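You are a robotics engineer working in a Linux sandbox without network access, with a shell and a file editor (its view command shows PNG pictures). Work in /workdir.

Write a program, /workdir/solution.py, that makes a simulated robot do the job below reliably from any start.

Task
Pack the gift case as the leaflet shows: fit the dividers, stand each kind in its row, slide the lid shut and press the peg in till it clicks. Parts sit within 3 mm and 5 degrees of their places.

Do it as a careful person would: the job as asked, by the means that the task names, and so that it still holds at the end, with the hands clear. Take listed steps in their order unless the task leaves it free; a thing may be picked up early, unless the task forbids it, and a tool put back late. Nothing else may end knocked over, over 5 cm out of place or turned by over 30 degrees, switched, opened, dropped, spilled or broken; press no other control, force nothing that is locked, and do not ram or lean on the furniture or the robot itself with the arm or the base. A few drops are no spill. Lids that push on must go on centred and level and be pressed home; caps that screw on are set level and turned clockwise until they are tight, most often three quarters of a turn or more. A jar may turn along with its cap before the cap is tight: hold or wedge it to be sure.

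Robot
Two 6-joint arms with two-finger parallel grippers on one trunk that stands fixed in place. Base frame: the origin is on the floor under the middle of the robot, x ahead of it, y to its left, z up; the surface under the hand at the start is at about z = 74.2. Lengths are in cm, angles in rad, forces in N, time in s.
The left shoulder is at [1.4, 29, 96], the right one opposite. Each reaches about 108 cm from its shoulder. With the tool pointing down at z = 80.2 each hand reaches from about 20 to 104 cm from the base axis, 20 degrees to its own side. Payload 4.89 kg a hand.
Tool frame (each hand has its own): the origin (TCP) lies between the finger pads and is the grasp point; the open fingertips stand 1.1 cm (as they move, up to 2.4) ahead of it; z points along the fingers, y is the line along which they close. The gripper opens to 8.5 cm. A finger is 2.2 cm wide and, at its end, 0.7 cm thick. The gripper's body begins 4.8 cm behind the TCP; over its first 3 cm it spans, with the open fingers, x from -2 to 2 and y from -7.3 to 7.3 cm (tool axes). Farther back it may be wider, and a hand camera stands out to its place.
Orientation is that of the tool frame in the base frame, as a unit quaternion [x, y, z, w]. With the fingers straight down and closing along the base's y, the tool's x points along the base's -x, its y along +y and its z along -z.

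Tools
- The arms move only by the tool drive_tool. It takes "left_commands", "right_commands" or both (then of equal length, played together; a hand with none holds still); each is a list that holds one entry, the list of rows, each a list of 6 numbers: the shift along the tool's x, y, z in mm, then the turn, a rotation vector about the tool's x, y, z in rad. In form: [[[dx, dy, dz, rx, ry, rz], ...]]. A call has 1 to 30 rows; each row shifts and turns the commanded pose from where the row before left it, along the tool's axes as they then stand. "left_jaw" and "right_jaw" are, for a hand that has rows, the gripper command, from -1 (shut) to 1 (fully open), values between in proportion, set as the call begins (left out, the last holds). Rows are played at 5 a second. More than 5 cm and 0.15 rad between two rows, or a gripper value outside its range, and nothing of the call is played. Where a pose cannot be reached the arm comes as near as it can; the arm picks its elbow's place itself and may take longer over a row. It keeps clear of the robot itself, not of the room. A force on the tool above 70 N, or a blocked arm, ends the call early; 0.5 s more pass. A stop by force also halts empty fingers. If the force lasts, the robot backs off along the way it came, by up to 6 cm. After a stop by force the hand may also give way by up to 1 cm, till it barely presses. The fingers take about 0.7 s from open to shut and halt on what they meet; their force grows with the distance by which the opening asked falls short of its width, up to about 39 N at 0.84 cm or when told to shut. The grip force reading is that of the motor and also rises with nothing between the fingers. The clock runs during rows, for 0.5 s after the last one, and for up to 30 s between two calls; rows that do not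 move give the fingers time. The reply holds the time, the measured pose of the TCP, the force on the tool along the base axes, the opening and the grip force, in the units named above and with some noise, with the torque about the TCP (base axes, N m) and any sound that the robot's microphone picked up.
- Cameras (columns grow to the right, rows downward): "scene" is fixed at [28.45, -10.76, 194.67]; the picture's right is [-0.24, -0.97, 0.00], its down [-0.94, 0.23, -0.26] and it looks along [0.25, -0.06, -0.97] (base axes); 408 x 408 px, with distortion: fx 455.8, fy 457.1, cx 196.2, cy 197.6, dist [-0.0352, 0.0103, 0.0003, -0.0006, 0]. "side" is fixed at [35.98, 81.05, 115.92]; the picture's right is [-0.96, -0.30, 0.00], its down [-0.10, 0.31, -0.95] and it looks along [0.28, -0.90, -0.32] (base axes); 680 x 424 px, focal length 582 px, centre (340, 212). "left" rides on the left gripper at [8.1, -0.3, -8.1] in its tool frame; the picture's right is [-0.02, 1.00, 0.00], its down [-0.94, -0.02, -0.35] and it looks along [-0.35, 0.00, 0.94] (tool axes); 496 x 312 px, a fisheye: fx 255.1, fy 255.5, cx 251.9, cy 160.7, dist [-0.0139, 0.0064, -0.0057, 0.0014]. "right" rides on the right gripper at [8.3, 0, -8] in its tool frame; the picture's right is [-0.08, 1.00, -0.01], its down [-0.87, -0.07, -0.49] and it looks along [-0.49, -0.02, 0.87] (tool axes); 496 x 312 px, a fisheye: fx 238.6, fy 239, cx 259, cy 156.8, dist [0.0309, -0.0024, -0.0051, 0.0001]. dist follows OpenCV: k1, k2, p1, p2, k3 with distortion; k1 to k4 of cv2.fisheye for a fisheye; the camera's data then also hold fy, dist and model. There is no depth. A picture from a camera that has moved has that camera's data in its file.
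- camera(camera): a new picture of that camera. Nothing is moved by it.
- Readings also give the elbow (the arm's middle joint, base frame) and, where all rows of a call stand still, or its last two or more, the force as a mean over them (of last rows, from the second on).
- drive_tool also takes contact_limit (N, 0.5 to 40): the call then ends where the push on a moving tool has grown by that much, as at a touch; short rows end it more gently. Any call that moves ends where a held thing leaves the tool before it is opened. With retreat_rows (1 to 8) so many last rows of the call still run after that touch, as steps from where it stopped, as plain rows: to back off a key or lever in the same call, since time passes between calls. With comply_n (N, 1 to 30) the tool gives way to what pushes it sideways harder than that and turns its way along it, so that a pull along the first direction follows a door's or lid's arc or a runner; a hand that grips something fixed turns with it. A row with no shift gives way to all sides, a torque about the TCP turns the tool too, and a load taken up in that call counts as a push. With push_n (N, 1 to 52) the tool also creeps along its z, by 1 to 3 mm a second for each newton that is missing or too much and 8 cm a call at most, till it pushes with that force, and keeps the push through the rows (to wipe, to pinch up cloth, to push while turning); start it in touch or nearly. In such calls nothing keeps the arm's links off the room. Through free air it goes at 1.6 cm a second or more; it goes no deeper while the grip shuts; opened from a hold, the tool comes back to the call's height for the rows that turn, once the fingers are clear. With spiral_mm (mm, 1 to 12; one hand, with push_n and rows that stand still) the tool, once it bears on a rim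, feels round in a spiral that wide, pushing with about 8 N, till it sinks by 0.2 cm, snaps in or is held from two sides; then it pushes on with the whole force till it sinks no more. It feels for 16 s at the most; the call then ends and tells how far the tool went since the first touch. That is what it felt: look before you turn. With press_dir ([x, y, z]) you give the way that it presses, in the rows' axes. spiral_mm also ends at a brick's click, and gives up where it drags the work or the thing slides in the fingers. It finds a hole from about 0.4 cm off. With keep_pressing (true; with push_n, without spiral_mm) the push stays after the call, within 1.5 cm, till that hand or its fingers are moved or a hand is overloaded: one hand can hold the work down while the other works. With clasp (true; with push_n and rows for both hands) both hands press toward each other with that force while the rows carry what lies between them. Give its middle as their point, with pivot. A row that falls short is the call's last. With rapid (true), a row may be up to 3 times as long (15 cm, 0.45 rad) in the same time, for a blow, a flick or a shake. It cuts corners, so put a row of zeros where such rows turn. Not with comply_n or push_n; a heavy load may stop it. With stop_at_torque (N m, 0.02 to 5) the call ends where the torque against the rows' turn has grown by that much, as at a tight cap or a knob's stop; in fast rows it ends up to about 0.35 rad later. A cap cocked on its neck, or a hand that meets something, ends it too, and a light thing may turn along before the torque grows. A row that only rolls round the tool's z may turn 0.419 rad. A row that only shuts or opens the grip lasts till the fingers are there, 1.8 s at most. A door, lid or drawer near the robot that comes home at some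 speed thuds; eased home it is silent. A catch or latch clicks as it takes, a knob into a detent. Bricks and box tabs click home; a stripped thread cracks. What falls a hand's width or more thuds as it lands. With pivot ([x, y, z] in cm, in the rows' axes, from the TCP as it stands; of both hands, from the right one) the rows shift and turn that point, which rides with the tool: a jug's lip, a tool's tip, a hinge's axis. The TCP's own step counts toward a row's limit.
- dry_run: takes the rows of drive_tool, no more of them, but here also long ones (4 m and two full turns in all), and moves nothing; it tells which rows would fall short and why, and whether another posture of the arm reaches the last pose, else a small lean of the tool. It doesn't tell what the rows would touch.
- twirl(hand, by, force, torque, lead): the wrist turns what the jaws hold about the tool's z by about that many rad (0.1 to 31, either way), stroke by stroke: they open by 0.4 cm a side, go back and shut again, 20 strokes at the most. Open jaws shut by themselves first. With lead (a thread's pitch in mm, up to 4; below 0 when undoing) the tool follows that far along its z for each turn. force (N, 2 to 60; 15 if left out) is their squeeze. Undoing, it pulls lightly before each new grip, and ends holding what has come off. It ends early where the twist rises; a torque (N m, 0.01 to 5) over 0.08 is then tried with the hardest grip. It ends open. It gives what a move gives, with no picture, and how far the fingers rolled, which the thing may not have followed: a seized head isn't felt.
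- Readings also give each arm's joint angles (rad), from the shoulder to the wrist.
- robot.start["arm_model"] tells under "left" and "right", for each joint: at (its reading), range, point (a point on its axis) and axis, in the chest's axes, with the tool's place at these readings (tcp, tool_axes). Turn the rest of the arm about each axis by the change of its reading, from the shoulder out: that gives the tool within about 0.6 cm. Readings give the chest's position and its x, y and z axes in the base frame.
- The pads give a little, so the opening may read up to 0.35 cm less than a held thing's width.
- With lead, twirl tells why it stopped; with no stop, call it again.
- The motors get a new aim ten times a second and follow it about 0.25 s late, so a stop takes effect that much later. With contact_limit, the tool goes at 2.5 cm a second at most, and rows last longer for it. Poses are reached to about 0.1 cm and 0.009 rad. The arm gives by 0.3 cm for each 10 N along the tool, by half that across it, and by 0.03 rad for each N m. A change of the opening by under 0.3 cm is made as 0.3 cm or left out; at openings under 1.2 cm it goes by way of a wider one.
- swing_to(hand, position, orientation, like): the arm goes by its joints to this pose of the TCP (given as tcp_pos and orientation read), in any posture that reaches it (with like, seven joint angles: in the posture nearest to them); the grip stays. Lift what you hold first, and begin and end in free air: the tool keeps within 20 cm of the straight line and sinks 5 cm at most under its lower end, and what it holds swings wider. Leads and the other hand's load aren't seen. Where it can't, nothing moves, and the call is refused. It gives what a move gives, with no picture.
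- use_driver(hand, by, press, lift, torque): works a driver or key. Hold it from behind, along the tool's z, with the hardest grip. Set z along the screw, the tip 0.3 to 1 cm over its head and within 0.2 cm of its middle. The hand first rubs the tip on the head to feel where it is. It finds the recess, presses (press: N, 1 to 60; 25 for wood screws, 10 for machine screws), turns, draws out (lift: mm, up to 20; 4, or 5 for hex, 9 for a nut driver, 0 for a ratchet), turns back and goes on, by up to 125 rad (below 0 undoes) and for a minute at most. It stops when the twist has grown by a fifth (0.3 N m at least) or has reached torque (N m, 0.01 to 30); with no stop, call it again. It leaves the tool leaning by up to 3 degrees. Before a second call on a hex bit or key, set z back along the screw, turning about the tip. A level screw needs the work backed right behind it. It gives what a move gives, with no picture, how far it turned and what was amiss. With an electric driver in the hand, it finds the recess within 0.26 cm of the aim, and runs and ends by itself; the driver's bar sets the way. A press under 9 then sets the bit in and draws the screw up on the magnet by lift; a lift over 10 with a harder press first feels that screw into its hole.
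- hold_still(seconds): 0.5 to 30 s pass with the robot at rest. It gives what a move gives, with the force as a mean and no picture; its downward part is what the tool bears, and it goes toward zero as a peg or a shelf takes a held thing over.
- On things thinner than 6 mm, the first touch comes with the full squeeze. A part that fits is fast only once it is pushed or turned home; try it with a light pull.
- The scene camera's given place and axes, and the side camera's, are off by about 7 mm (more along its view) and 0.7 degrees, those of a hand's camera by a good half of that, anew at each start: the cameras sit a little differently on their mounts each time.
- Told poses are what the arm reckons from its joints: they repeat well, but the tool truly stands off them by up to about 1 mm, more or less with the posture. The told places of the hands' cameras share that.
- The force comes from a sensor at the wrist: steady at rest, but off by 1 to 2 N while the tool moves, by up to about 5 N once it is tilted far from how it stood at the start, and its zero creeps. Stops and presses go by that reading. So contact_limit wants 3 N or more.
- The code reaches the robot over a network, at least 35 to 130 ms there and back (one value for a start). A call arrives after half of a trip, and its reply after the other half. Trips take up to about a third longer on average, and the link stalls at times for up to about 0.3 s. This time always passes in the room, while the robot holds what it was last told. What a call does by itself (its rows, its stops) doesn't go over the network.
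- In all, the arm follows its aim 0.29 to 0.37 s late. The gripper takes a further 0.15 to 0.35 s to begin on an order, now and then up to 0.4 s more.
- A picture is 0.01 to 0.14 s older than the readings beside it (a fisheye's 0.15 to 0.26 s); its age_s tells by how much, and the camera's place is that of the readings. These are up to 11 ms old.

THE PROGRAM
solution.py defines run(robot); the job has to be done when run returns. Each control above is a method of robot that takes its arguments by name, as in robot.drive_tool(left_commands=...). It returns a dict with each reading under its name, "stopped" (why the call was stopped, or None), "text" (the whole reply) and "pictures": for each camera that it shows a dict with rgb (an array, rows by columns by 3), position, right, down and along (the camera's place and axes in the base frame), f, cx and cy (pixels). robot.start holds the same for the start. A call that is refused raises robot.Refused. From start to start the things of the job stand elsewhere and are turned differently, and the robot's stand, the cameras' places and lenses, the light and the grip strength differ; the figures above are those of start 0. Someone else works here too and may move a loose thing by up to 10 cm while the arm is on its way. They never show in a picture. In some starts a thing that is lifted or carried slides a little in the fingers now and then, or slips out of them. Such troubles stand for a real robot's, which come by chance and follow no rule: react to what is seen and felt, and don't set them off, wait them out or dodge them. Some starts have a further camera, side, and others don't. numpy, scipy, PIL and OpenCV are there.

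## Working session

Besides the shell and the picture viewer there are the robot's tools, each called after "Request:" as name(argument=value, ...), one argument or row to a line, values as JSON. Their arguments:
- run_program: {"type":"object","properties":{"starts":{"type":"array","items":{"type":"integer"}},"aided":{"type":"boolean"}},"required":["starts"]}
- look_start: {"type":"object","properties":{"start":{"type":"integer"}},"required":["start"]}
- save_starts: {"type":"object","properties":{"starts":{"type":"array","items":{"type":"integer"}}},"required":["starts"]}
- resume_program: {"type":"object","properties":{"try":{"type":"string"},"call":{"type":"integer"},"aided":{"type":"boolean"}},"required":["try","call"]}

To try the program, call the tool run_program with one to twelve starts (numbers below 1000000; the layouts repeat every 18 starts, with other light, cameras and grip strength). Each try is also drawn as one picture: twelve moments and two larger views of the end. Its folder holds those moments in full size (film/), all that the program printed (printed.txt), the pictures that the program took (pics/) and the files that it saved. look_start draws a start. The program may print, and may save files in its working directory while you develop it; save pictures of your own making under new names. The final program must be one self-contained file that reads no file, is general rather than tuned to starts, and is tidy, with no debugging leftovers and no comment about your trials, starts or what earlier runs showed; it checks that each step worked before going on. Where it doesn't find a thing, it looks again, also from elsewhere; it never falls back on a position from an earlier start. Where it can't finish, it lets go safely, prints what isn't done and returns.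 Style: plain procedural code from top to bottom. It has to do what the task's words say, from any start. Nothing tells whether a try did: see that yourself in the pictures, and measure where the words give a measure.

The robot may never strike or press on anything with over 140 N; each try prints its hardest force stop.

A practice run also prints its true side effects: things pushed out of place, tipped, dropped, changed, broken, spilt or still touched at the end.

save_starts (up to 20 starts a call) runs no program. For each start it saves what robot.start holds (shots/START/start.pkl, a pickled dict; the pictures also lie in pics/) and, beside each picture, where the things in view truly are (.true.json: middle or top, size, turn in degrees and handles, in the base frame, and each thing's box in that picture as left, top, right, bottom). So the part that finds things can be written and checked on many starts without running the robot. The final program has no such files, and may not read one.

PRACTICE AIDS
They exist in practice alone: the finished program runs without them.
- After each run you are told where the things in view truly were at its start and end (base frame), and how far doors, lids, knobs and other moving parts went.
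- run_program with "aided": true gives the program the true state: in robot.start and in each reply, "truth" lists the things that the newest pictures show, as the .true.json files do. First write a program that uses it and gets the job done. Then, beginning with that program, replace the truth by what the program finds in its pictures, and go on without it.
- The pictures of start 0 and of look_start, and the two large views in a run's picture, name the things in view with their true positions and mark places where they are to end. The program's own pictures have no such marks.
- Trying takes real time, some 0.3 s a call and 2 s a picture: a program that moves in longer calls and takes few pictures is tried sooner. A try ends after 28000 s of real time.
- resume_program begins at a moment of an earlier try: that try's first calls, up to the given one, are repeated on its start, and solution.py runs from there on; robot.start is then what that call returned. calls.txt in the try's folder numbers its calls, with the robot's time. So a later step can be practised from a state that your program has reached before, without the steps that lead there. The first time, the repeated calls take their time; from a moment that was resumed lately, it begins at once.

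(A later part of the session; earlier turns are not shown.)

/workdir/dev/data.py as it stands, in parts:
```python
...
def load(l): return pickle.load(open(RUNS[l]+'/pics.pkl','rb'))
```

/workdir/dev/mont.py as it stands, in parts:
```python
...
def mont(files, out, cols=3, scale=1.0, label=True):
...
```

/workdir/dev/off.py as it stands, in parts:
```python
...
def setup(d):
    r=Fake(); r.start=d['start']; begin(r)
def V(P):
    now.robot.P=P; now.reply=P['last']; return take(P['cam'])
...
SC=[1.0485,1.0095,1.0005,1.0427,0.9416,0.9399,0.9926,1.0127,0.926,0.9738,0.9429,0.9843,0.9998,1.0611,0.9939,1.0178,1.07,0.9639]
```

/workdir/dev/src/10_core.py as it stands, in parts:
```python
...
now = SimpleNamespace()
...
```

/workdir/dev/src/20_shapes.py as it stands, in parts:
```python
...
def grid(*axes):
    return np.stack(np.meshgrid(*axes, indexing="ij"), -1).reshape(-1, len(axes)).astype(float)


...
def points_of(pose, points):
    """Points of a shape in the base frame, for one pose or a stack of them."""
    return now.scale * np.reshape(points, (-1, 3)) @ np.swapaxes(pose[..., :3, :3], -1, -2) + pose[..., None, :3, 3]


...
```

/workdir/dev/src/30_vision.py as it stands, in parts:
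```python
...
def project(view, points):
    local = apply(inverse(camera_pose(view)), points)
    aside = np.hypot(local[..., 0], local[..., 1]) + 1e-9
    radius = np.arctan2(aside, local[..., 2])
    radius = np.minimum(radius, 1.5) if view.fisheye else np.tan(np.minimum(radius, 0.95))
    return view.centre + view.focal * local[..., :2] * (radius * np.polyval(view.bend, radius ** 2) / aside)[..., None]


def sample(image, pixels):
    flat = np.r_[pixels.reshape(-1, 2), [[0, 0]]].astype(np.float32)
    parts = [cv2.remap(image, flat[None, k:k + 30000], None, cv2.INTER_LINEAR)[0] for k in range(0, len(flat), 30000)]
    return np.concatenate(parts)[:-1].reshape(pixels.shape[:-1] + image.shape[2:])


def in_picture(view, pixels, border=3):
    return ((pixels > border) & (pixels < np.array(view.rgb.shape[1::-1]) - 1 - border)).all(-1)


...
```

```bash
cd /workdir && cat dev/src/30_vision.py
```

```text
# ---------------------------------------------------------------- pictures

ON_TABLE = (0, 1, 5)
STANDING = (0, 1, 2, 5)
IN_FINGERS = (0, 2, 4)


def ramp(values, low, high):
    return np.clip((values - low) / (high - low), 0, 1)


def tints_of(view):
    """For each tint, how much every pixel shows it; the table top in the same picture is the reference."""
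    red, green, blue = np.moveaxis(cv2.GaussianBlur(view.rgb, (0, 0), 0.7) + 8, -1, 0)
    warm, sunny = (red - green) / (red + green), (green - blue) / (green + blue)
    cool = (green + blue - 2 * red) / np.sqrt(red + green + blue)
    probes = sample(np.dstack([cool, sunny, red, green]), project(view, grid(range(50, 100, 2), range(-50, 50, 2), [now.table])))
    bare = probes[(probes[:, 0] > 0.3) & (probes[:, 3] > 50)]
    if len(bare) > 20:
        now.table_colour = np.median(bare, 0)
    table_cool, table_sunny, table_red, table_green = now.table_colour
    not_table = ramp(cool / table_cool, 0.45, 0.1)
    return {"table": (1 - not_table) * ramp(sunny - table_sunny, 0.1, 0.05) * ramp(green / table_green, 0.2, 0.35),
            "pale": not_table * ramp(red, min(table_red, 190), min(1.45 * table_red, 235)),
            "dark": ramp(warm, -0.02, 0.03) * ramp(green / table_green, 1.1, 0.7),
            "red": ramp(warm - 0.9 * np.maximum(sunny, 0), 0.0, 0.12),
            "yellow": ramp(sunny - warm, 0.0, 0.16) * ramp(warm, -0.06, -0.025) * ramp(red / table_red, 0.7, 1.1),
            "green": ramp(sunny - table_sunny, 0.01, 0.1) * ramp(warm, 0.04, -0.02) * ramp(green / table_green, 1.2, 0.85)}


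def take(camera):
    settle()
    picture = now.robot.camera(camera=camera)["pictures"][camera]
    told = shift(*picture["position"])
    told[:3, :3] = np.c_[picture["right"], picture["down"], picture["along"]]
    fisheye = picture.get("model") == "fisheye"
    dist = np.r_[picture.get("dist", []), np.zeros(5)]
    rgb = np.asarray(picture["rgb"], np.float32)
    view = SimpleNamespace(camera=camera, told=told, rgb=rgb, grain={}, fisheye=fisheye,
                           bend=np.r_[dist[[3, 2, 1, 0] if fisheye else [4, 1, 0]], 1],
                           focal=np.array([picture["f"], picture.get("fy", picture["f"])]),
                           centre=np.array([picture["cx"], picture["cy"]]),
                           grippers=[(tool(hand), gripper_shape(round(opening(hand), 1))) for hand in HANDS])
    view.tints = tints_of(view)
    return view


def camera_pose(view):
    fix = now.camera_fix[view.camera]
    return view.told @ shift(*fix[:3]) @ turn(*fix[3:])


def project(view, points):
    local = apply(inverse(camera_pose(view)), points)
    aside = np.hypot(local[..., 0], local[..., 1]) + 1e-9
    radius = np.arctan2(aside, local[..., 2])
    radius = np.minimum(radius, 1.5) if view.fisheye else np.tan(np.minimum(radius, 0.95))
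    return view.centre + view.focal * local[..., :2] * (radius * np.polyval(view.bend, radius ** 2) / aside)[..., None]


def sample(image, pixels):
    flat = np.r_[pixels.reshape(-1, 2), [[0, 0]]].astype(np.float32)
    parts = [cv2.remap(image, flat[None, k:k + 30000], None, cv2.INTER_LINEAR)[0] for k in range(0, len(flat), 30000)]
    return np.concatenate(parts)[:-1].reshape(pixels.shape[:-1] + image.shape[2:])


def in_picture(view, pixels, border=3):
    return ((pixels > border) & (pixels < np.array(view.rgb.shape[1::-1]) - 1 - border)).all(-1)


def pixels_per_cm(view, point):
    return view.focal[0] / length(point - view.told[:3, 3])


def blocked(eye, points, solids, grow):
    """Which of the sight lines from the eye to the points pass through a solid."""
    hit = np.zeros(len(points), bool)
    for solid in solids:
        outside = points @ solid.faces[:, :3].T + solid.faces[:, 3] - grow
        rate = (eye - points) @ solid.faces[:, :3].T + 1e-12
        crossing = -outside / rate
        hit |= np.where(rate < 0, crossing, 0).max(1).clip(0) < np.where(rate > 0, crossing, 1).min(1).clip(None, 0.8)
    return hit


def visible(view, points, things):
    eye = camera_pose(view)[:3, 3]
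    clear = in_picture(view, project(view, points))
    bodies = [(pose, form, 1.0, 0.2) for pose, form in view.grippers]
    for pose, form, scale, grow in bodies + [(thing.pose, thing.shape, now.scale, -0.03) for thing in things]:
        back = inverse(pose)
        clear[clear] = ~blocked(apply(back, eye) / scale, apply(back, points[clear]) / scale, form.solids, grow)
    return clear


def others(thing):
    return [other for other in now.things if other is not thing and not (thing and other.kind == thing.kind == "case")]


def edges_in(view, thing):
    """The edges of a thing that this view shows, with the outlines of its round sides."""
    edges = [thing.shape.edges]
    eye = apply(inverse(thing.pose), camera_pose(view)[:3, 3]) / now.scale
    for radius, low, upper_radius, high in TURNED.get(thing.kind, []):
        if radius == upper_radius and length(eye[:2]) > 1.6 * radius:
            for side in (-1, 1):
                angle = np.arctan2(eye[1], eye[0]) + side * np.arccos(radius / length(eye[:2]))
                line = [(radius * np.cos(angle), radius * np.sin(angle), z) for z in (low + 0.2 * (high - low), high)]
                edges.append(outline(line, False, (0.1 + 0.1 * radius) * length(eye) / length(eye[:2]), lit=False))
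    edges = np.vstack(edges)
    return edges[visible(view, points_of(thing.pose, edges[:, :3]), others(thing) + [thing])]


def edge_pixels(view, pose, edges):
    """Where edges lie in a picture, and their normals there."""
    pixels = project(view, points_of(pose, edges[:, :3]))
    ahead = unit(project(view, points_of(pose, edges[:, :3] + 0.02 * edges[:, 3:6])) - pixels)
    return pixels, ahead[..., ::-1] * [1, -1]


def grain_of(view, blur):
    """How clearly each pixel lies on an edge (as cosine and sine of twice its direction), and the slope of red."""
    if blur not in view.grain:
        smooth = cv2.GaussianBlur(view.rgb, (0, 0), blur)
        down, right = (blur * slope for slope in np.gradient(smooth, axis=(0, 1)))
        power = (right ** 2 + down ** 2).sum(-1) + (3 + 0.05 * smooth.mean(-1)) ** 2
        view.grain[blur] = np.dstack([(right ** 2 - down ** 2).sum(-1) / power, 2 * (right * down).sum(-1) / power,
                                      right[..., 0], down[..., 0]])
    return view.grain[blur]


def edge_score(view, poses, edges, blur):
    pixels, normals = edge_pixels(view, poses, edges)
    cosine, sine, right, down = np.moveaxis(sample(grain_of(view, blur), pixels), -1, 0)
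    x, y = normals[..., 0], normals[..., 1]
    plausible = edges[:, 6] * (right * x + down * y) >= 0
    return (plausible * (cosine * (x * x - y * y) + sine * 2 * x * y)).sum(-1) / (len(edges) + 5)


def tint_score(view, poses, patches):
    return sum(weight * sample(view.tints[tint], project(view, points_of(poses, points))).sum(-1) / max(len(points), 1)
               for tint, weight, points in patches)


def nudged(pose, frame, axes, amounts):
    """The pose after shifts (axes 0 to 2) and turns (3 to 5) in a frame, one for each row of amounts."""
    motion = np.zeros((len(amounts), 6))
    motion[:, list(axes)] = amounts
    steps = np.tile(np.eye(4), (len(motion), 1, 1))
    steps[:, :3, 3], steps[:, :3, :3] = motion[:, :3], Rotation.from_rotvec(motion[:, 3:]).as_matrix()
    return frame @ steps @ inverse(frame) @ pose


def freedoms(thing):
    return ON_TABLE[:2] if thing.kind in TURNED and tilt_of(thing.pose) < 0.1 else ON_TABLE


def match(view, thing, doubt, frame=None, axes=None):
    """Moves a thing, by about doubt at most, to where it agrees best with a picture. Returns the score."""
    axes = axes or freedoms(thing)
    pattern = grid(*[np.arange(-3, 4) / (1 if axis < 3 else thing.shape.size) for axis in axes])
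    density = pixels_per_cm(view, middle_of(thing))
    step = doubt / 3
    while True:
        poses = nudged(thing.pose, shift(*middle_of(thing)) if frame is None else frame, axes, step * pattern)
        patches = [(tint, weight, points[visible(view, points_of(thing.pose, points), others(thing))])
                   for tint, weight, points in thing.shape.patches]
        blur = 0.8 * 2 ** int(np.clip(np.log2(step * density), 0, 2))
        scores = tint_score(view, poses, patches) + edge_score(view, poses, edges_in(view, thing), blur)
        thing.pose = poses[np.argmax(scores - 1e-4 * length(pattern))]
        if step * density < 0.7:
            return scores.max()
        step /= 2.5


def edge_hits(view, thing, span):
    """For the edges in view, the picture's edge within span pixels: edges, places, normals, bright sides."""
    edges = edges_in(view, thing)
    pixels, normals = edge_pixels(view, thing.pose, edges)
    offsets = np.arange(-span - 1, span + 1.1, 0.5)
    across = pixels[:, None] + offsets[:, None] * normals[:, None]
    profiles = sample(cv2.GaussianBlur(view.rgb, (0, 0), 0.7), across)
    slopes = profiles[:, 2:] - profiles[:, :-2]
    strength, rows = length(slopes), np.arange(len(edges))
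    peaks = (strength[:, 1:-1] >= strength[:, :-2]) & (strength[:, 1:-1] > strength[:, 2:])
    peaks &= edges[:, 6:] * slopes[:, 1:-1, 0] >= 0
    best = np.argmax(peaks * strength[:, 1:-1] / (1 + (offsets[2:-2] / span) ** 2), 1)
    before, peak, after = (strength[rows, best + k] for k in range(3))
    offset = offsets[best + 2] + 0.25 * (before - after) / np.minimum(before - 2 * peak + after, -1e-6)
    found = peaks[rows, best] & (peak > 8)
    return SimpleNamespace(view=view, count=len(edges), edges=edges[found], normals=normals[found],
                           pixels=(pixels + offset[:, None] * normals)[found],
                           bright=np.sign(slopes[rows, best + 1].sum(-1))[found])


def solve(hits, thing, frame, axes, spread, cameras=(), sizing=False):
    """Least squares over edge hits for a thing's pose, and on request the cameras and the scale."""
    start, count = thing.pose, len(axes)
    usual = np.r_[np.zeros(count), 0.2, [now.scale] * sizing, np.zeros(6 * len(cameras))]
    leeway = np.r_[np.where(np.array(axes) < 3, 2.0, 0.3), 0.1, [1.0] * sizing, ([0.7] * 3 + [0.012] * 3) * len(cameras)]

    def misses(values):
        thing.pose = nudged(start, frame, axes, values[None, :count])[0]
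        if sizing:
            now.scale = values[count + 1]
        now.camera_fix.update(zip(cameras, values[count + 1 + sizing:].reshape(-1, 6)))
        # Bright faces spill a little over their edges: values[count] is that spill in pixels.
        return np.concatenate([((project(hit.view, points_of(thing.pose, hit.edges[:, :3])) - hit.pixels) * hit.normals).sum(1)
                               - values[count] * hit.bright for hit in hits])

    def costs(values):
        miss = misses(values)
        return np.r_[np.sign(miss) * spread * np.sqrt(np.log1p((miss / spread) ** 2)), (values - usual) / leeway]

    guess = np.r_[usual[:count + 1 + sizing], np.ravel([now.camera_fix[name] for name in cameras])]
    left = misses(least_squares(costs, guess, x_scale=leeway, ftol=1e-5, max_nfev=30).x)
    return (abs(left) < 0.8).sum() / (5 + sum(hit.count for hit in hits))


def fit(views, thing, frame=None, axes=None, spans=(2.5, 1.5), **more):
    """Fits a thing's edges to the pictures. Returns the share of them that agree."""
    axes = freedoms(thing) if axes is None else axes
    frame = shift(*middle_of(thing)) if frame is None else frame
    for span in spans:
        share = solve([edge_hits(view, thing, span) for view in views], thing, frame, axes, span / 3, **more)
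    return share


def unexplained(view):
    """A mask of the picture without the things that are known."""
    mask = np.ones(view.rgb.shape[:2], np.uint8)
    for thing in now.things:
        for solid in thing.shape.solids:
            pixels = project(view, points_of(thing.pose, solid.points))
            cv2.fillConvexPoly(mask, cv2.convexHull(pixels.round().astype(np.int32)), 0)
    return cv2.erode(mask, np.ones((3, 3)))


def search(view, kind, places, attitudes, doubt, count):
    """The likeliest sightings of a kind of thing among the given places on the table, the best first."""
    form = SHAPES[kind]
    tint, _, points = form.patches[0]
    open_to_question = unexplained(view) * view.tints[tint]
    poses = []
    for attitude in attitudes:
        probes = places[:, None] + points_of(attitude, points[::max(1, len(points) // 4)])
        likely = places[sample(open_to_question, project(view, probes)).mean(1) > 0.2]
        poses.append(nudged(attitude, np.eye(4), (0, 1, 2), np.vstack([likely, places[:1]])))
    scores = np.concatenate([tint_score(view, stack, form.patches) for stack in poses])
    poses = np.vstack(poses)
    sightings = []
    while len(sightings) < count and scores.max() > 0.05:
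        thing = new_thing(kind, poses[np.argmax(scores)])
        alike = (poses[:, :3, :3] * thing.pose[:3, :3]).sum((1, 2)) > 2.3
        scores[alike & (length(points_of(poses, form.middle)[:, 0] - middle_of(thing)) < 2 + form.size / 5)] = 0
        thing.score = match(view, thing, doubt) + fit([view], thing, spans=(1.5,))
        sightings.append(thing)
    return sorted(sightings, key=lambda thing: -thing.score)
```

```bash
cd /workdir && cat dev/src/40_plan.py dev/src/50_find.py
```

```text
# ---------------------------------------------------------------- planning

APPROACH = 3.3


def crowding(points, margins, things, least=0.1):
    """A cost for each set of points that grows as they near the things or the table, and is infinite on touch."""
    points = points.astype(np.float32)
    gaps = [(points[..., 2] - margins).min(1) - now.table + 0.1]
    for thing in things:
        corners = points_of(thing.pose, thing.shape.points)
        low, high = corners.min(0) - 2.5, corners.max(0) + 2.5
        which, index = np.nonzero(points[..., 2] < high[2] + margins)
        near, spare = points[which, index], margins[index]
        close = ((near[:, :2] > low[:2] - spare[:, None]) & (near[:, :2] < high[:2] + spare[:, None])).all(1)
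        if close.any():
            for solid, gap in zip(thing.shape.solids, distances(thing, near[close])):
                gaps.append(np.full(len(points), 9.0))
                np.minimum.at(gaps[-1], which[close], gap - spare[close] - solid.margin)
    return np.where(np.min(gaps, 0) > least, (2.5 * ramp(np.array(gaps), 1.2, 0) ** 3).sum(0), np.inf)


def hand_crowding(hand, poses, width, things, load=(), **limit):
    """The crowding of gripper, wrist and forearm, and of any points that ride with the tool."""
    form, arm = gripper_shape(round(float(width), 1)), posture(hand, poses)
    carried = np.vstack([form.points, np.reshape(load, (-1, 3))])
    joints = np.stack([arm.wrist, arm.knuckle, arm.forearm_end, (2 * arm.forearm_end + arm.elbow) / 3], 1)
    return crowding(np.concatenate([points_of(poses, carried / now.scale), joints], 1),
                    np.r_[form.margins, np.zeros(len(load)), np.full(4, 7.0)], things, **limit)


def grips_for(kind):
    """Ways to hold a kind of thing: the tool's pose on it, the width there, and how awkward that is."""
    grips = []

    def add(top, width, depth, pitches, offsets=(0,), awkward=0.0):
        for pitch, offset in grid(sorted({*pitches, *np.negative(pitches)}), offsets):
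            pad = top @ shift(z=1.1 * (np.cos(pitch) + 0.7 * np.sin(abs(pitch))) - depth * now.scale) @ turn(y=pitch)
            grips.append((pad @ FINGERS_DOWN @ shift(offset, 0, 1.1 - tip_ahead(width * now.scale)), width * now.scale,
                          awkward + abs(pitch) + pitch ** 2 + 1.5 * offset ** 2))

    if kind in ROWS:
        radius, top = TURNED[kind][-1][2:]
        for depth, awkward in {"bottle": [(1.5, 0)], "jar": [(1.25, 0)], "tin": [(1.9, 0), (1.5, 0.2), (1.2, 0.6)]}[kind]:
            add(spot(z=top), 2 * radius, depth, (0, 0.14), (-0.65, -0.35, 0, 0.35, 0.65), awkward)
            add(spot(z=top), 2 * radius, depth, (0.3, 0.55, 0.8), awkward=awkward)
    elif kind in DIVIDER_END:
        add(spot(-1.0, 0, DIVIDER_TOP), 0.3, 2.4, (0, 0.2, 0.4))
    elif kind == "lid":
        for yaw in (0, np.pi):
            add(spot(z=HANDLE_TOP) @ turn(z=yaw), 1.8, 1.8, (0, 0.25, 0.5, 0.75))
            if 7.6 * now.scale < FULL_OPENING - 0.5:
                add(spot(z=HANDLE_TOP) @ turn(z=yaw + np.pi / 2), 7.6, 1.7, (0.3, 0.55, 0.8), awkward=2.0)
    elif kind == "case":
        for yaw in (0, np.pi):
            add(spot((CLOSED_END - INNER_X) / 2, 0, RIM) @ turn(z=yaw + np.pi / 2), 1.17, 3.2, (0, 0.3, 0.6))
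            for y in (-1, 1):
                add(spot(0, y * (INNER_Y + OUTER_Y) / 2, RIM) @ turn(z=yaw), 1.17, 3.2, (0, 0.3, 0.6))
    elif kind == "rack":
        for x, y, yaw in grid([-COMB_X, COMB_X], [-3.45, 0, 3.45], [-np.pi / 2, np.pi / 2]):
            add(spot(x, y, COMB_TOP) @ turn(z=yaw), 1.6, 0.95, (0, 0.25, 0.5))
    else:
        # Only a corner of the pads can reach the head of a peg that lies on the table.
        for pitch, yaw in [(0.55, np.pi), (0.7, np.pi), (0.87, 0), (1.02, 0), (np.pi / 2, 0), (np.pi / 2, np.pi)]:
            beyond, width = 0.9 * now.scale - 0.2, 1.8 * now.scale
            along, corner = (beyond / np.tan(2 * pitch), 1.1) if pitch < 1.5 else (0, 0)
            pose = shift(-beyond, 0, 2.85 * now.scale - along) @ turn(y=pitch) @ shift(corner) @ turn(z=yaw) @ FINGERS_DOWN
            grips.append((pose @ shift(z=-tip_ahead(width)), width, 0.0))
    return [np.array(column) for column in zip(*grips)]


def spins_of(kind):
    """The turns about a thing's own axis that leave it as it was."""
    count = 72 if kind in TURNED else 2 if kind in DIVIDER_END else 1
    return np.array([turn(z=angle) for angle in np.arange(count) * 2 * np.pi / count])


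def efforts(hand, tools, widths, slack, rise, things):
    """What it costs to stand at each tool pose (grips by spins) with the jaws open by slack, and to rise from it."""
    arm = posture(hand, tools)
    spare = np.minimum(arm.spare, posture(hand, shift(z=rise) @ tools).spare)
    turning = abs(arm.yaw - posture(hand, now.aim[hand]).yaw)
    cost = 1.5 / (1 + abs(spare)) + 0.05 * arm.roll ** 2 + 0.12 * turning + 2 * ramp(abs(arm.roll), 2.6, 3.0)
    cost[(spare < 0.4) | (abs(tools[..., 2, 1]) > 0.05) | (tools[..., 2, 2] > -0.45)] = np.inf
    for width in np.unique(widths):
        chosen = np.isfinite(cost) & (widths == width)[:, None]
        wide = min(width + slack, FULL_OPENING)
        if chosen.any():
            cost[chosen] += hand_crowding(hand, tools[chosen] @ shift(z=tip_ahead(width) - tip_ahead(wide)), wide, things)
    return cost


def rise_from(thing, pose):
    """How far a thing at this pose has to be lifted straight up."""
    x, y, z = apply(inverse(now.case.pose), pose[:3, 3]) / now.scale
    boxed_in = thing is not now.case and abs(x) < INNER_X and abs(y) < INNER_Y
    return (RIM - z) * now.scale + 1.5 if boxed_in else APPROACH


def best_plan(thing, goals, start=None, hands=HANDS, without=()):
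    """The easiest way for one hand to take a thing to one of the goals in one grip, or None."""
    start = thing.pose if start is None else start
    grips, widths, awkward = grips_for(thing.kind)
    holds = spins_of(thing.kind) @ grips[:, None]
    around = [other for other in others(thing) if other not in without]
    rows, slacks, plans = np.arange(len(grips)), (2.4, 1.4, 0.7), []
    for hand in hands:
        picks = np.array([efforts(hand, start @ holds, widths, slack, rise_from(thing, start), around) + 0.8 / slack
                          for slack in slacks])
        for goal in goals if np.isfinite(picks).any() else ():
            places = efforts(hand, goal @ holds, widths, 0.4, rise_from(thing, goal), around)
            costs = awkward + picks.min((0, 2)) + places.min(1)
            grip = np.argmin(costs)
            slack, spin = np.unravel_index(np.argmin(picks[:, grip]), picks[:, grip].shape)
            plans.append(SimpleNamespace(cost=costs[grip], hand=hand, width=widths[grip], slack=slacks[slack], goal=goal,
                                         hold=holds[grip, spin], final_hold=holds[grip, np.argmin(places[grip])]))
    return min((plan for plan in plans if np.isfinite(plan.cost)), key=lambda plan: plan.cost, default=None)


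def resting_pose(kind, lying=False):
    """How a kind of thing rests on a surface through the origin."""
    if kind == "peg" or lying:
        return spot(z=max(section[0] for section in TURNED[kind])) @ turn(y=np.pi / 2) @ spot(*-SHAPES[kind].middle)
    return np.eye(4)


def free_places(thing, keep_clear=()):
    """Poses on the bare table with room for a thing, the handiest for both arms first."""
    yaws = [0] if thing.kind in ROWS else np.arange(0, 6.2, np.pi / 4)
    poses = nudged(shift(z=now.table) @ resting_pose(thing.kind), np.eye(4), ON_TABLE,
                   grid(np.arange(35, 100, 2.5), np.arange(-70, 70, 2.5), yaws))
    points = points_of(poses, thing.shape.points[::2])
    room = room_at(points, others(thing) + list(keep_clear)).min(1)
    fits = (room > 1.5) & (inside_table(points).min(1) > 1.5)
    if thing.kind == "lid":
        fits &= room_at(points_of(poses, grid(range(-9, 10, 3), range(-9, 10, 3), [0.5])), others(thing)).min(1) > 2
    reach = np.max([length(poses[:, :2, 3] - now.shoulder[hand][:2]) for hand in HANDS], 0)
    cost = np.maximum(reach, 80) + 0.15 * length(poses[:, :3, 3] - thing.pose[:3, 3]) - 3 * np.minimum(room, 4)
    return poses[fits][np.argsort(cost[fits])]


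# ---------------------------------------------------------------- getting about

def parking_place(hand):
    return shift(34, 36 * SIDE[hand], now.table + 40) @ FINGERS_DOWN


def travel(hand, goal, width=None):
    """Up, across over everything and down to the goal; the last part feels its way."""
    held = now.held if now.held and now.held.hand == hand else None
    load = points_of(held.pose, held.thing.shape.points) if held else np.zeros((0, 3))
    things = others(held.thing if held else None)
    wide = max(opening(hand), width or 0)
    carried = np.vstack([gripper_shape(round(min(opening(hand), wide if width is None else width), 1)).points, load])
    safe = now.table + RIM * now.scale + 1.2

    def raised(pose, more=0.0, nearer=0.0):
        inward = nearer * unit((now.shoulder[hand] - pose[:3, 3])[:2])
        return within_reach(hand, shift(*inward, max(0, safe + more - apply(pose, carried)[:, 2].min())) @ pose)

    start, routes = now.aim[hand], []
    for more, nearer in [(0, 0), (2, 0), (2, 6), (4, 14), (9, 22)]:
        route = [raised(start), raised(start, more, nearer), raised(goal, more, nearer), raised(goal)]
        poses = np.array([pose for a, b in zip(route, route[1:]) for pose in between(hand, a, b, 4.5)])
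        cost = np.minimum(hand_crowding(hand, poses, min(wide, FULL_OPENING), things, load), 20)
        routes.append((cost.sum() + 100 * (~reaches(hand, poses, 0.15)).sum() + 0.1 * (more + nearer), route))
    route = min(routes, key=lambda route: route[0])[1]
    stopped = move(hand, route[0]) or move(hand, *route[1:], width=width) or move(hand, goal, step=1.0, contact_limit=7)
    if stopped:
        raise Trouble("the %s hand was stopped on its way: %s" % (hand, stopped))


def park(*hands):
    for hand in hands:
        if length((now.aim[hand] - parking_place(hand))[:3, 3]) > 3:
            travel(hand, parking_place(hand))


def look_at(hand, point, distance, yaw=0.0, lean=0.0, aside=0.0):
    """A picture of a point from a hand that stands a distance off it, or None if the hand can't stand there."""
    out = point - now.shoulder[hand]
    pose = shift(*point) @ turn(z=np.arctan2(out[1], out[0])) @ turn(y=-lean) @ turn(z=yaw) @ FINGERS_DOWN
    pose = within_reach(hand, pose @ shift(0, aside, -distance), point)
    if not reaches(hand, pose) or np.isinf(hand_crowding(hand, pose[None], FULL_OPENING, now.things, least=1.0)):
        return None
    park(OTHER[hand])
    travel(hand, pose, FULL_OPENING)
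    return take(hand)


# ---------------------------------------------------------------- finding things

# How many there are of each kind, and the score from which a sighting counts.
WANTED = {"lid": (1, 2.6), "leaflet": (1, 2.0), "rack": (1, 1.3),
          "bottle": (3, 1.95), "jar": (3, 2.0), "tin": (3, 2.0), "peg": (1, 2.45)}


def all_of(kind):
    return [thing for thing in now.things if thing.kind == kind]


def loose(kind):
    return [thing for thing in all_of(kind) if not thing.packed]


def sightings(view, kind, near=None, lying=False):
    """Candidates for a kind of thing on the free parts of the table, or only of those near a point."""
    size = SHAPES[kind].size
    step = 1.3 if size > 8 else 0.5
    places = grid(np.arange(15, 135, step), np.arange(-110, 90, step), [now.table])
    places = places[inside_table(places) > -4] if near is None else places[length((places - near)[:, :2]) < 14]
    places = places[room_at(places, now.things) > 0.2]
    rest = resting_pose(kind, lying)
    yaws = {"leaflet": np.arange(-1.3, 1.3, 0.12), "rack": np.arange(0, 3.1, np.pi / 18)}.get(kind, np.arange(0, 6.2, np.pi / 18))
    yaws = yaws if kind not in TURNED else yaws[::2] if tilt_of(rest) else [0]
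    return search(view, kind, places, [turn(z=yaw) @ rest for yaw in yaws], 1.2 * step + 0.2, 12 if near is None else 5)


def map_table(view):
    """Finds the table's outline. Returns a plan of cells and which of them show something other than bare table."""
    cells = grid(np.arange(5, 165, 0.5), np.arange(-130, 110, 0.5), [now.table]).reshape(320, 480, 3)
    pixels, eye = project(view, cells), camera_pose(view)[:3, 3]
    seen, rays = in_picture(view, pixels), unit(cells - eye)
    for hand in HANDS:
        arm = posture(hand, tool(hand))
        for point in outline([tool(hand)[:3, 3], arm.wrist, arm.knuckle, arm.forearm_end, arm.elbow], False, 6)[:, :3]:
            seen &= (rays @ (point - eye)) ** 2 < length(point - eye) ** 2 - 10 ** 2
    bare = cv2.medianBlur(np.uint8(sample(view.tints["table"], pixels) > 0.6), 5)
    _, labels, stats, _ = cv2.connectedComponentsWithStats(cv2.morphologyEx(bare * seen, cv2.MORPH_OPEN, np.ones((5, 5))))
    top = (labels > 0) & (stats[labels, cv2.CC_STAT_AREA] > 400) & np.isin(labels, labels[length(cells - now.case.pose[:3, 3]) < 28])
    now.table_edges = ConvexHull(cells[top][:, :2]).equations
    now.table_corners = cv2.boxPoints(cv2.minAreaRect(np.float32(cells[top][:, :2])))
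    return cells, seen & (bare == 0) & (inside_table(cells) > 1)


def note_clutter(view, cells, covered):
    """Whatever else stands on the table is an obstacle, taken to be a little taller than it is wide."""
    odd = np.uint8(covered & (sample(unexplained(view), project(view, cells)) > 0))
    count, labels = cv2.connectedComponents(cv2.morphologyEx(odd, cv2.MORPH_OPEN, np.ones((4, 4))))
    for label in range(1, count):
        blob = cells[labels == label]
        (x, y), radius = cv2.minEnclosingCircle(np.float32(blob[:, :2]))
        if room_at(blob, now.things).max() > 2.5 and radius < 12:
            form = shape([loft(circle(radius + 0.3, 0), circle(radius + 0.3, 2.2 * radius), 0.3)])
            now.things.append(new_thing("clutter", shift(x, y, now.table), form))


def admit(candidates):
    """Takes in the good sightings of things that are still missing."""
    for thing in sorted(candidates, key=lambda thing: -thing.score):
        count, needed = WANTED[thing.kind]
        if thing.score > needed and len(all_of(thing.kind)) < count and room_at(middle_of(thing), now.things) > 0.8:
            now.things.append(thing)
            if thing.kind == "rack":
                now.things += [new_thing("long divider", thing.pose @ spot(0, y, RACK_FLOOR)) for y in RACK_SLOTS]


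def missing():
    return [kind for kind in WANTED if len(all_of(kind)) < WANTED[kind][0]]


def survey():
    """Takes stock of the table with the scene camera, both arms out of the way."""
    park(*HANDS)
    view = take("scene")
    now.things = [now.case]
    cells, covered = map_table(view)
    for kinds in (["lid"], ["leaflet"], ["rack"], ROWS, ["peg"]):
        admit([thing for kind in kinds if kind in missing() for thing in sightings(view, kind)])
    note_clutter(view, cells, covered)


def find_case():
    """The case as the scene camera shows it, not yet sure of its size or of which end is open."""
    park(*HANDS)
    places = grid(np.arange(35, 125, 1.5), np.arange(-90, 70, 1.5), [now.table])
    found = search(take("scene"), "case", places, [turn(z=yaw) for yaw in np.arange(0, 3.1, np.pi / 18)], 1.5, 10)
    if not found:
        raise Trouble("the case is not to be seen")
    now.case = found[0]


def traced(view, pose):
    """A stand-in for the case that is fitted freely to one picture."""
    stand_in = new_thing("case", pose)
    stand_in.score = match(view, stand_in, 2.4, axes=STANDING)
    fit([view], stand_in, axes=range(6), spans=(4, 2.5, 1.5))
    return stand_in


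def calibrate():
    """Looks at the case from many sides: that gives its pose and size, and how each camera sits on its mount."""
    case = now.case
    top = points_of(case.pose, [0, 0, RIM])[0]
    stands = [(19, 0, 0, 0), (17, 0, 0, -12), (17, 0, 0, 12), (13, 1.4, -0.2, 0), (16, 0, 0.6, 0), (9, 0, 0, 0), (13, -1.4, -0.2, 0)]
    views = [view for hand in HANDS[::-1] for stand in stands if (view := look_at(hand, top, *stand))]
    if len(views) < 4:
        raise Trouble("the case is out of reach")
    ways_round = [case.pose @ turn(z=quarter * np.pi / 2) for quarter in range(4)]
    case.pose = max(ways_round, key=lambda pose: traced(views[0], pose).score + traced(views[-1], pose).score)
    solve([edge_hits(view, traced(view, case.pose), 1.5) for view in views], case, case.pose, STANDING, 4, HANDS, True)
    fit(views, case, axes=STANDING, cameras=HANDS, sizing=True)
    for hand in HANDS[::-1]:
        fit([view for view in views if view.camera == hand] or views, case, axes=STANDING, cameras=[hand])
    now.table = case.pose[2, 3]
    park(*HANDS)
    view, stand_in = take("scene"), new_thing("case", case.pose)
    match(view, stand_in, 3.5)
    solve([edge_hits(view, stand_in, 2)], case, case.pose, (), 1, ["scene"])
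```

```bash
cd /workdir && cat dev/debug.py dev/build.sh dev/x1.py dev/off.py dev/data.py; for f in runs/008_*/log.txt; do echo == $f; cat $f; done
```

```text
# ======== development hooks (not part of the final program)
import pickle as _pk, time as _time, traceback as _tb
np.set_printoptions(precision=2, suppress=True, linewidth=170)
_L = open('log.txt', 'w'); _PICS = []; _TR = {}
def log(*a): print('%6.1f' % now.reply.get('time', 0), *[('%.2f' % x if isinstance(x, (float, np.floating)) else x) for x in a], file=_L, flush=True)
def _state():
    return dict(scale=now.scale, table=now.table, camera_fix=dict(now.camera_fix), table_edges=getattr(now, 'table_edges', None), table_colour=now.table_colour,
                things=[(t.kind, t.pose, t.packed, t.shape if t.kind not in SHAPES else None) for t in now.things], held=now.held and (now.held.hand, now.held.thing.kind, now.held.pose))
class _R:
    def __init__(s, r): s.r = r; s.start = r.start; s.Refused = r.Refused
    def __getattr__(s, n):
        def f(**k):
            r = getattr(s.r, n)(**k)
            if n == 'camera':
                P = dict(r['pictures'][k['camera']]); P.pop('rgb')
                P.update(cam=k['camera'], last={a: b for a, b in now.reply.items() if a not in ('pictures', 'text', 'truth')}, truth=r.get('truth'), state=_state())
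                _PICS.append(P); _TR['t'] = r.get('truth') or []
            else:
                if r.get('stopped'): log('   STOP', r['stopped'][:110], *[np.array(r[h + '_wrist_force']) for h in HANDS if h + '_commands' in k])
                for key in r:
                    if 'sound' in key or 'heard' in key: log('   SOUND', key, r[key])
            return r
        return f
def _err(t, pose=None):
    pose = t.pose if pose is None else pose
    c = points_of(pose, t.shape.middle + [.312 * (t.kind == 'case'), 0, 0])[0]
    T = [u for u in _TR.get('t', []) if t.kind in u['name'].replace('sliding', '')]
    if not T: return 'at %s' % c
    u = min(T, key=lambda u: length(c - u['centre']))
    yaw = '' if t.kind in TURNED else ' yaw %.1f' % np.degrees(wrap(2 * (heading(pose) - np.radians(u['yaw']))) / 2)
    return 'err %s%s tilt %.1f/%s' % (c - u['centre'], yaw, np.degrees(tilt_of(pose)), u['tilt'])
def _hook(name, after=None, before=None):
    if name not in globals(): return
    f = globals()[name]
    def g(*a, **k):
        if before: before(*a, **k)
        r = f(*a, **k)
        if after: after(r, *a, **k)
        return r
    globals()[name] = g
def _ti(s, *a): Exception.__init__(s, *a); log('!! TROUBLE', *a, '(pic %d)' % (len(_PICS) - 1))
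Trouble.__init__ = _ti
_hook('calibrate', lambda r: log('calibrated', '%.4f' % now.scale, now.table, _err(now.case), *[now.camera_fix[h] * [1, 1, 1, 57, 57, 57] for h in HANDS]))
_hook('survey', lambda r, *a, **k: log('survey pic', len(_PICS) - 1, ' '.join('%s(%.0f,%.0f|%.1f)' % (t.kind[:4], *t.pose[:2, 3], t.score or t.shape.size) for t in now.things if not t.packed), 'missing', missing()))
_hook('locate', lambda r, v, t, *a, **k: log('  locate', t.kind, v.camera, 'pic', len(_PICS) - 1, r, t.score, _err(t)))
_hook('locate_case', lambda r, v, *a, **k: log('  case', v.camera, 'pic', len(_PICS) - 1, now.case.score, _err(now.case)))
_hook('fetch', lambda r, t, *a, **k: log(' fetched', t.kind, r.hand, 'cost', r.cost, 'w', r.width, opening(r.hand), 'slack', r.slack, 'hold', inverse(r.hold)[:3, 3], 'lean', tilt_of(r.hold @ FINGERS_DOWN)), lambda t, *a, **k: log('FETCH', t.kind, t.pose[:2, 3]))
_hook('check_load', lambda r, v, *a, **k: log('  load pic', len(_PICS) - 1, 'slid', (inverse(now.held.taken) @ now.held.pose)[:3, 3], rotation_of(inverse(now.held.taken) @ now.held.pose) * 57, now.held.thing.score, _err(now.held.thing), force(v.camera)))
_hook('lower', lambda r, h, *a, **k: log('  lower', r, force(h), torque(h)))
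_run = run
def run(robot):
    t0 = _time.process_time()
    try: _run(_R(robot))
    except Exception: log(_tb.format_exc()); print(_tb.format_exc()[-600:])
    log('END cpu', _time.process_time() - t0)
    _pk.dump(dict(pics=_PICS, state=_state(), start={k: v for k, v in robot.start.items() if k != 'pictures'}), open('pics.pkl', 'wb'))
#!/bin/bash
# build.sh [final | extra files...]
cd /workdir
if [ "$1" = final ]; then cat dev/src/*.py > solution.py; else cat dev/src/*.py "$@" dev/debug.py > solution.py; fi
python3 -m py_compile solution.py && wc -l solution.py
def run(robot):
    begin(robot)
    find_case(); survey(); calibrate(); survey()
# offline harness: exec the sources, serve stored pictures
import os; os.environ["OMP_NUM_THREADS"]=os.environ["OPENBLAS_NUM_THREADS"]="1"
import sys,glob,time; sys.path.insert(0,'/workdir/dev')
for f in sorted(glob.glob('/workdir/dev/src/*.py')): exec(compile(open(f).read(),f,'exec'))
from data import load; from mont import mont
np.set_printoptions(precision=2,suppress=True,linewidth=170)
class Fake:
    def hold_still(s,seconds): return s.P['last']
    def camera(s,camera): return {'pictures':{camera:s.P}}
def setup(d):
    r=Fake(); r.start=d['start']; begin(r)
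def V(P):
    now.robot.P=P; now.reply=P['last']; return take(P['cam'])
def draw(view,things,k=2,col=(255,0,255)):
    im=cv2.resize(view.rgb[...,::-1].astype(np.uint8),None,fx=k,fy=k,interpolation=cv2.INTER_CUBIC)
    for t in things:
        e=edges_in(view,t)[:,:3] if len(t.shape.edges) else t.shape.points
        for u in (project(view,points_of(t.pose,e))+.5)*k-.5:
            if 0<=u[0]<im.shape[1]-1 and 0<=u[1]<im.shape[0]-1: im[int(round(u[1])),int(round(u[0]))]=col
    return im
def crop(view,things,c,n,k):
    u=(project(view,np.array(c,float))+.5)*k
    return cv2.getRectSubPix(draw(view,things,k),(n*k,n*k),(int(u[0])-.5,int(u[1])-.5))
def tru(d,kind): return [t for t in d['truth'] if kind in t['name'].replace('sliding','')]
SC=[1.0485,1.0095,1.0005,1.0427,0.9416,0.9399,0.9926,1.0127,0.926,0.9738,0.9429,0.9843,0.9998,1.0611,0.9939,1.0178,1.07,0.9639]
import pickle,glob
RUNS={int(p.split('start')[1])%18:p for p in sorted(glob.glob('/workdir/runs/00[67]_start*'))}
def load(l): return pickle.load(open(RUNS[l]+'/pics.pkl','rb'))
== runs/008_start0/log.txt
   9.8 survey pic 1 case(68,-18|1.7) lid(74,-55|3.4) leaf(96,-2|3.1) rack(78,12|2.1) long(83,9|10.7) long(80,11|10.7) long(77,12|10.7) long(74,14|10.7) jar(49,-25|3.0) jar(50,3|3.0) tin(49,-7|2.9) jar(63,-0|2.8) bott(55,11|2.8) tin(57,25|2.8) tin(63,12|2.7) bott(51,-59|2.6) bott(58,-40|2.6) peg(64,-36|3.1) clut(102,-76|11.4) missing []
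 109.7 calibrated 1.0477 74.25 err [0.08 0.07 0.03] yaw -0.1 tilt 0.0/0 [ 0.01 -0.18 -0.56  0.06  0.18 -0.18] [-0.42  0.15 -0.12 -0.18  0.01  0.03]
 111.1 survey pic 17 case(69,-19|1.7) lid(74,-56|4.1) leaf(95,-4|3.2) rack(78,11|2.4) long(83,8|10.7) long(80,10|10.7) long(76,12|10.7) long(73,14|10.7) jar(49,2|3.0) jar(48,-26|3.0) jar(62,-1|2.9) tin(48,-8|2.9) tin(56,24|2.8) bott(55,10|2.8) bott(50,-60|2.7) bott(57,-41|2.7) tin(62,12|2.7) peg(63,-37|3.0) clut(101,-77|11.4) missing []
 111.1 END cpu 28.18
== runs/008_start10/log.txt
  10.4 survey pic 1 case(67,-41|1.6) lid(65,-76|3.4) leaf(100,-48|3.1) rack(84,-18|1.9) long(87,-22|10.7) long(85,-20|10.7) long(83,-17|10.7) long(80,-14|10.7) jar(49,-55|3.1) jar(72,-8|2.9) tin(53,-32|2.8) bott(47,-41|2.8) tin(83,8|2.6) bott(31,-65|2.4) tin(105,-19|2.4) jar(102,-33|2.4) bott(94,-41|2.3) peg(43,-47|2.9) clut(43,-61|3.9) clut(76,-106|8.9) missing []
 111.0 calibrated 0.9416 73.61 err [0.01 0.05 0.19] yaw 0.1 tilt 0.0/0 [ 0.07  0.16 -0.31  0.07  0.31 -0.04] [ 0.11 -0.01 -0.62 -0.41 -0.15 -0.18]
 112.5 survey pic 17 case(67,-41|1.6) lid(63,-75|4.0) leaf(99,-47|3.1) rack(83,-18|2.1) long(86,-22|10.7) long(84,-20|10.7) long(82,-17|10.7) long(80,-14|10.7) jar(48,-54|3.1) bott(46,-40|3.0) tin(52,-31|3.0) jar(72,-7|2.9) tin(83,8|2.9) tin(105,-18|2.6) jar(101,-33|2.5) bott(30,-64|2.4) bott(93,-41|2.3) peg(43,-47|2.9) clut(42,-60|3.9) clut(74,-104|8.9) clut(96,-71|14.5) missing []
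 112.5 END cpu 26.93
== runs/008_start17/log.txt
   9.2 survey pic 1 case(62,15|2.0) lid(96,-2|3.1) leaf(88,37|3.1) rack(65,41|1.7) long(70,43|10.7) long(67,41|10.7) long(63,40|10.7) long(60,39|10.7) jar(64,-27|3.0) jar(50,0|3.0) jar(47,10|2.9) tin(60,60|2.8) tin(47,40|2.8) bott(65,-6|2.6) bott(51,32|2.6) bott(39,51|2.3) tin(77,43|2.2) peg(56,-12|3.0) clut(65,-17|4.0) clut(88,35|4.9) clut(118,-22|8.9) missing []
 107.2 calibrated 0.9621 74.42 err [-0.02 -0.07 -0.08] yaw -0.4 tilt 0.0/0 [ 0.66  0.03  0.35 -0.3   0.09 -0.07] [-0.24 -0.1   0.93 -0.53  0.02  0.37]
 108.6 survey pic 17 case(61,15|2.0) lid(95,-2|3.7) leaf(87,36|3.2) rack(64,42|1.9) long(68,43|10.7) long(65,42|10.7) long(62,41|10.7) long(59,40|10.7) jar(63,-28|3.0) jar(49,-0|3.0) jar(46,10|2.9) bott(64,-6|2.9) tin(59,60|2.8) tin(46,40|2.8) bott(50,31|2.6) bott(38,51|2.3) tin(76,43|2.1) peg(55,-12|3.0) clut(64,-17|4.0) clut(86,34|4.5) clut(116,-23|8.8) missing []
 108.6 END cpu 27.56
== runs/008_start9/log.txt
  10.1 survey pic 1 case(90,9|2.0) lid(106,-24|3.7) leaf(112,19|2.8) rack(95,38|2.0) long(100,37|10.7) long(97,38|10.7) long(94,39|10.7) long(90,40|10.7) jar(75,-8|3.0) tin(64,40|2.8) bott(75,-17|2.8) jar(69,28|2.8) tin(70,4|2.8) tin(75,56|2.7) bott(82,-12|2.7) bott(72,-32|2.6) jar(78,41|2.6) peg(88,-22|3.2) clut(80,-27|4.0) clut(134,-45|10.7) missing []
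 113.2 calibrated 0.9720 74.54 err [ 0.04  0.   -0.11] yaw 0.4 tilt 0.0/0 [-0.22  0.06 -0.25 -0.35 -0.18  0.26] [ 0.2   0.31  0.17  0.32  0.3  -0.26]
 114.5 survey pic 17 case(89,7|2.0) lid(105,-26|4.0) leaf(110,17|2.8) rack(94,37|2.1) long(99,36|10.7) long(96,37|10.7) long(92,37|10.7) long(89,38|10.7) jar(74,-9|3.0) tin(63,39|2.9) bott(74,-18|2.8) tin(69,2|2.8) jar(67,27|2.8) tin(74,54|2.8) bott(81,-13|2.7) bott(71,-33|2.6) jar(77,39|2.6) peg(87,-24|3.1) clut(79,-28|4.0) clut(133,-46|10.7) missing []
 114.5 END cpu 27.02
```

```bash
cd /workdir && ls runs | tail -30 | tr '\n' ' '; ls runs/008_start0 runs/008_start0/pics | head -50; cat runs/008_start0/calls.txt | head -20; cat shots/0/pics/*scene*.true.json | head -c 2500
```

```text
003_start1 004_start3 005_start3 006_start0 006_start10 006_start15 006_start17 006_start5 006_start9 007_start55 007_start56 007_start57 007_start58 007_start60 007_start61 007_start62 007_start65 007_start66 007_start67 007_start68 007_start70 008_start0 008_start10 008_start17 008_start9 runs/008_start0:
calls.txt
film
film.png
log.txt
pics
pics.pkl
printed.txt
solution.py

runs/008_start0/pics:
000_left.json
000_left.png
000_right.json
000_right.png
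000_scene.json
000_scene.png
000_side.json
000_side.png
007_scene.json
007_scene.png
009_scene.json
009_scene.png
014_right.json
014_right.png
019_right.json
019_right.png
024_right.json
024_right.png
029_right.json
029_right.png
034_right.json
034_right.png
038_right.json
038_right.png
043_right.json
043_right.png
051_left.json
051_left.png
055_left.json
055_left.png
060_left.json
060_left.png
065_left.json
065_left.png
070_left.json
070_left.png
075_left.json
075_left.png
079_left.json
1 2.4 s drive_tool
2 3.2 s drive_tool
3 5.5 s drive_tool
4 6.4 s drive_tool
5 7.5 s hold_still
6 7.6 s camera
7 9.8 s hold_still
8 9.8 s camera
9 18.0 s drive_tool
10 19.6 s drive_tool
11 20.8 s hold_still
12 20.9 s camera
13 22.4 s drive_tool
14 23.2 s drive_tool
15 24.4 s hold_still
16 24.4 s camera
17 27.3 s drive_tool
18 29.0 s drive_tool
19 30.2 s hold_still
20 30.2 s camera
{"time_s": 0.0, "things": [{"name": "pine gift case", "centre": [68.7, -19.2, 80.1], "size": [25.5, 22.9, 11.8], "yaw": -174.0, "tilt": 0, "foot_top_z": [74.2, 86.0], "box": [128, 94, 247, 221]}, {"name": "long divider", "centre": [72.9, 13.4, 77.5], "size": [21.8, 0.3, 5.3], "yaw": 59.0, "tilt": 0, "foot_top_z": [74.9, 80.2], "box": [39, 165, 107, 190]}, {"name": "short divider", "centre": [79.1, 9.7, 77.5], "size": [19.8, 0.3, 5.3], "yaw": 59.0, "tilt": 0, "foot_top_z": [74.9, 80.2], "box": [39, 137, 112, 165]}, {"name": "long divider", "centre": [76.0, 11.6, 77.5], "size": [21.8, 0.3, 5.3], "yaw": 59.0, "tilt": 0, "foot_top_z": [74.9, 80.2], "box": [31, 148, 111, 178]}, {"name": "short divider", "centre": [82.2, 7.8, 77.5], "size": [19.8, 0.3, 5.3], "yaw": 59.0, "tilt": 0, "foot_top_z": [74.9, 80.2], "box": [44, 126, 116, 154]}, {"name": "small oil bottle", "centre": [56.7, -40.6, 78.7], "size": [5.1, 5.1, 8.9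], "yaw": -120.0, "tilt": 0, "foot_top_z": [74.2, 83.1], "box": [264, 179, 286, 196]}, {"name": "small oil bottle", "centre": [54.6, 10.3, 78.7], "size": [5.1, 5.1, 8.9], "yaw": -176.0, "tilt": 0, "foot_top_z": [74.2, 83.1], "box": [80, 226, 103, 249]}, {"name": "small oil bottle", "centre": [49.4, -60.1, 78.7], "size": [5.1, 5.1, 8.9], "yaw": -92.0, "tilt": 0, "foot_top_z": [74.2, 83.1], "box": [339, 181, 362, 204]}, {"name": "small honey jar", "centre": [47.7, -25.6, 78.4], "size": [5.1, 5.1, 8.4], "yaw": 116.0, "tilt": 0, "foot_top_z": [74.2, 82.6], "box": [220, 217, 241, 241]}, {"name": "small honey jar", "centre": [62.3, -1.0, 78.4], "size": [5.1, 5.1, 8.4], "yaw": -65.0, "tilt": 0, "foot_top_z": [74.2, 82.6], "box": [116, 187, 138, 211]}, {"name": "small honey jar", "centre": [49.3, 2.5, 78.4], "size": [5.1, 5.1, 8.4], "yaw": -4.0, "tilt": 0, "foot_top_z": [74.2, 82.6], "box": [112, 238, 136, 261]}, {"name": "round paprika tin", "centre": [62.3, 11.6, 78.4], "size": [5.1, 5.1, 8.4], "yaw": -122.0, "tilt": 0, "foot_top_z": [74.2, 82.6], "box": [68, 200, 92, 222]}, {"name": "round paprika tin", "centre": [48.4, -8.0, 78.4], "size": [5.1, 5.1, 8.4], "yaw": 81.0, "tilt": 0, "foot_top_z": [74.2, 82.6], "box": [153, 231, 175, 254]}, {"name": "round paprika tin", "centre": [56.5, 24.1, 78.4], "size": [5.1, 5.1, 8.4], "yaw": -169.0, "tilt": 0, "foot_top_z": [74.2, 82.6], "box": [30, 231, 48, 254]}, {"name": "sliding lid", "centre": [73.6, -56.2, 75.7], "size": [24.1, 21.2, 3.0], "yaw": 161.0, "tilt": 0, "foot_top_z": [74.2, 77.2], "box": [290, 80, 34
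```

View /workdir/start0/pics/000_side.png

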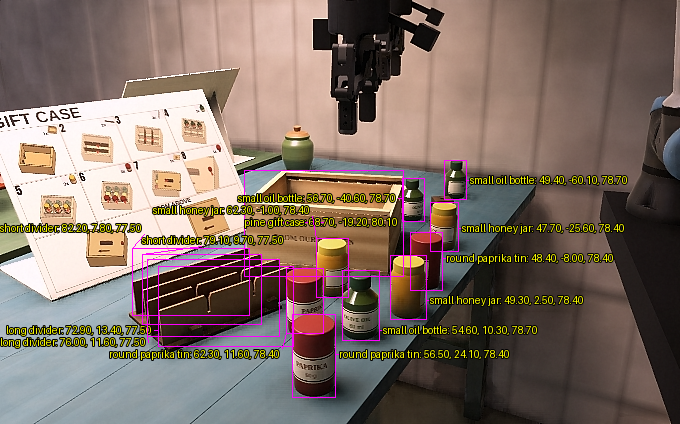

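```bash
cd /workdir && cat > dev/t11.py <<'E'
exec(open('/workdir/dev/off.py').read())
import pickle
ims=[]
for l in range(18):
    d=load(l); setup(d); now.scale=SC[l]
    fix,things,edges=pickle.load(open(f'dev/sv{l}.pkl','rb')); now.camera_fix=fix
    L=[p for k,p in things if k=='leaflet'][0]
    g=grid(np.linspace(1,0,150),np.linspace(21,-21,210))@[[15.5,0,25.5],[0,1,0]]
    pts=points_of(L,g)
    best=None
    for P in d['pics']:
        if P['cam']!='scene': continue
        v=V(P); px=project(v,pts)
        sc=in_picture(v,px).mean()
        if best is None or sc>=best[0]: best=(sc,sample(v.rgb,px).reshape(150,210,3))
    ims.append(best[1][...,::-1].astype(np.uint8))
mont(ims,'v/leaf.png',6,1.2)
E
python3 dev/t11.py
```

```text
(no output)
```

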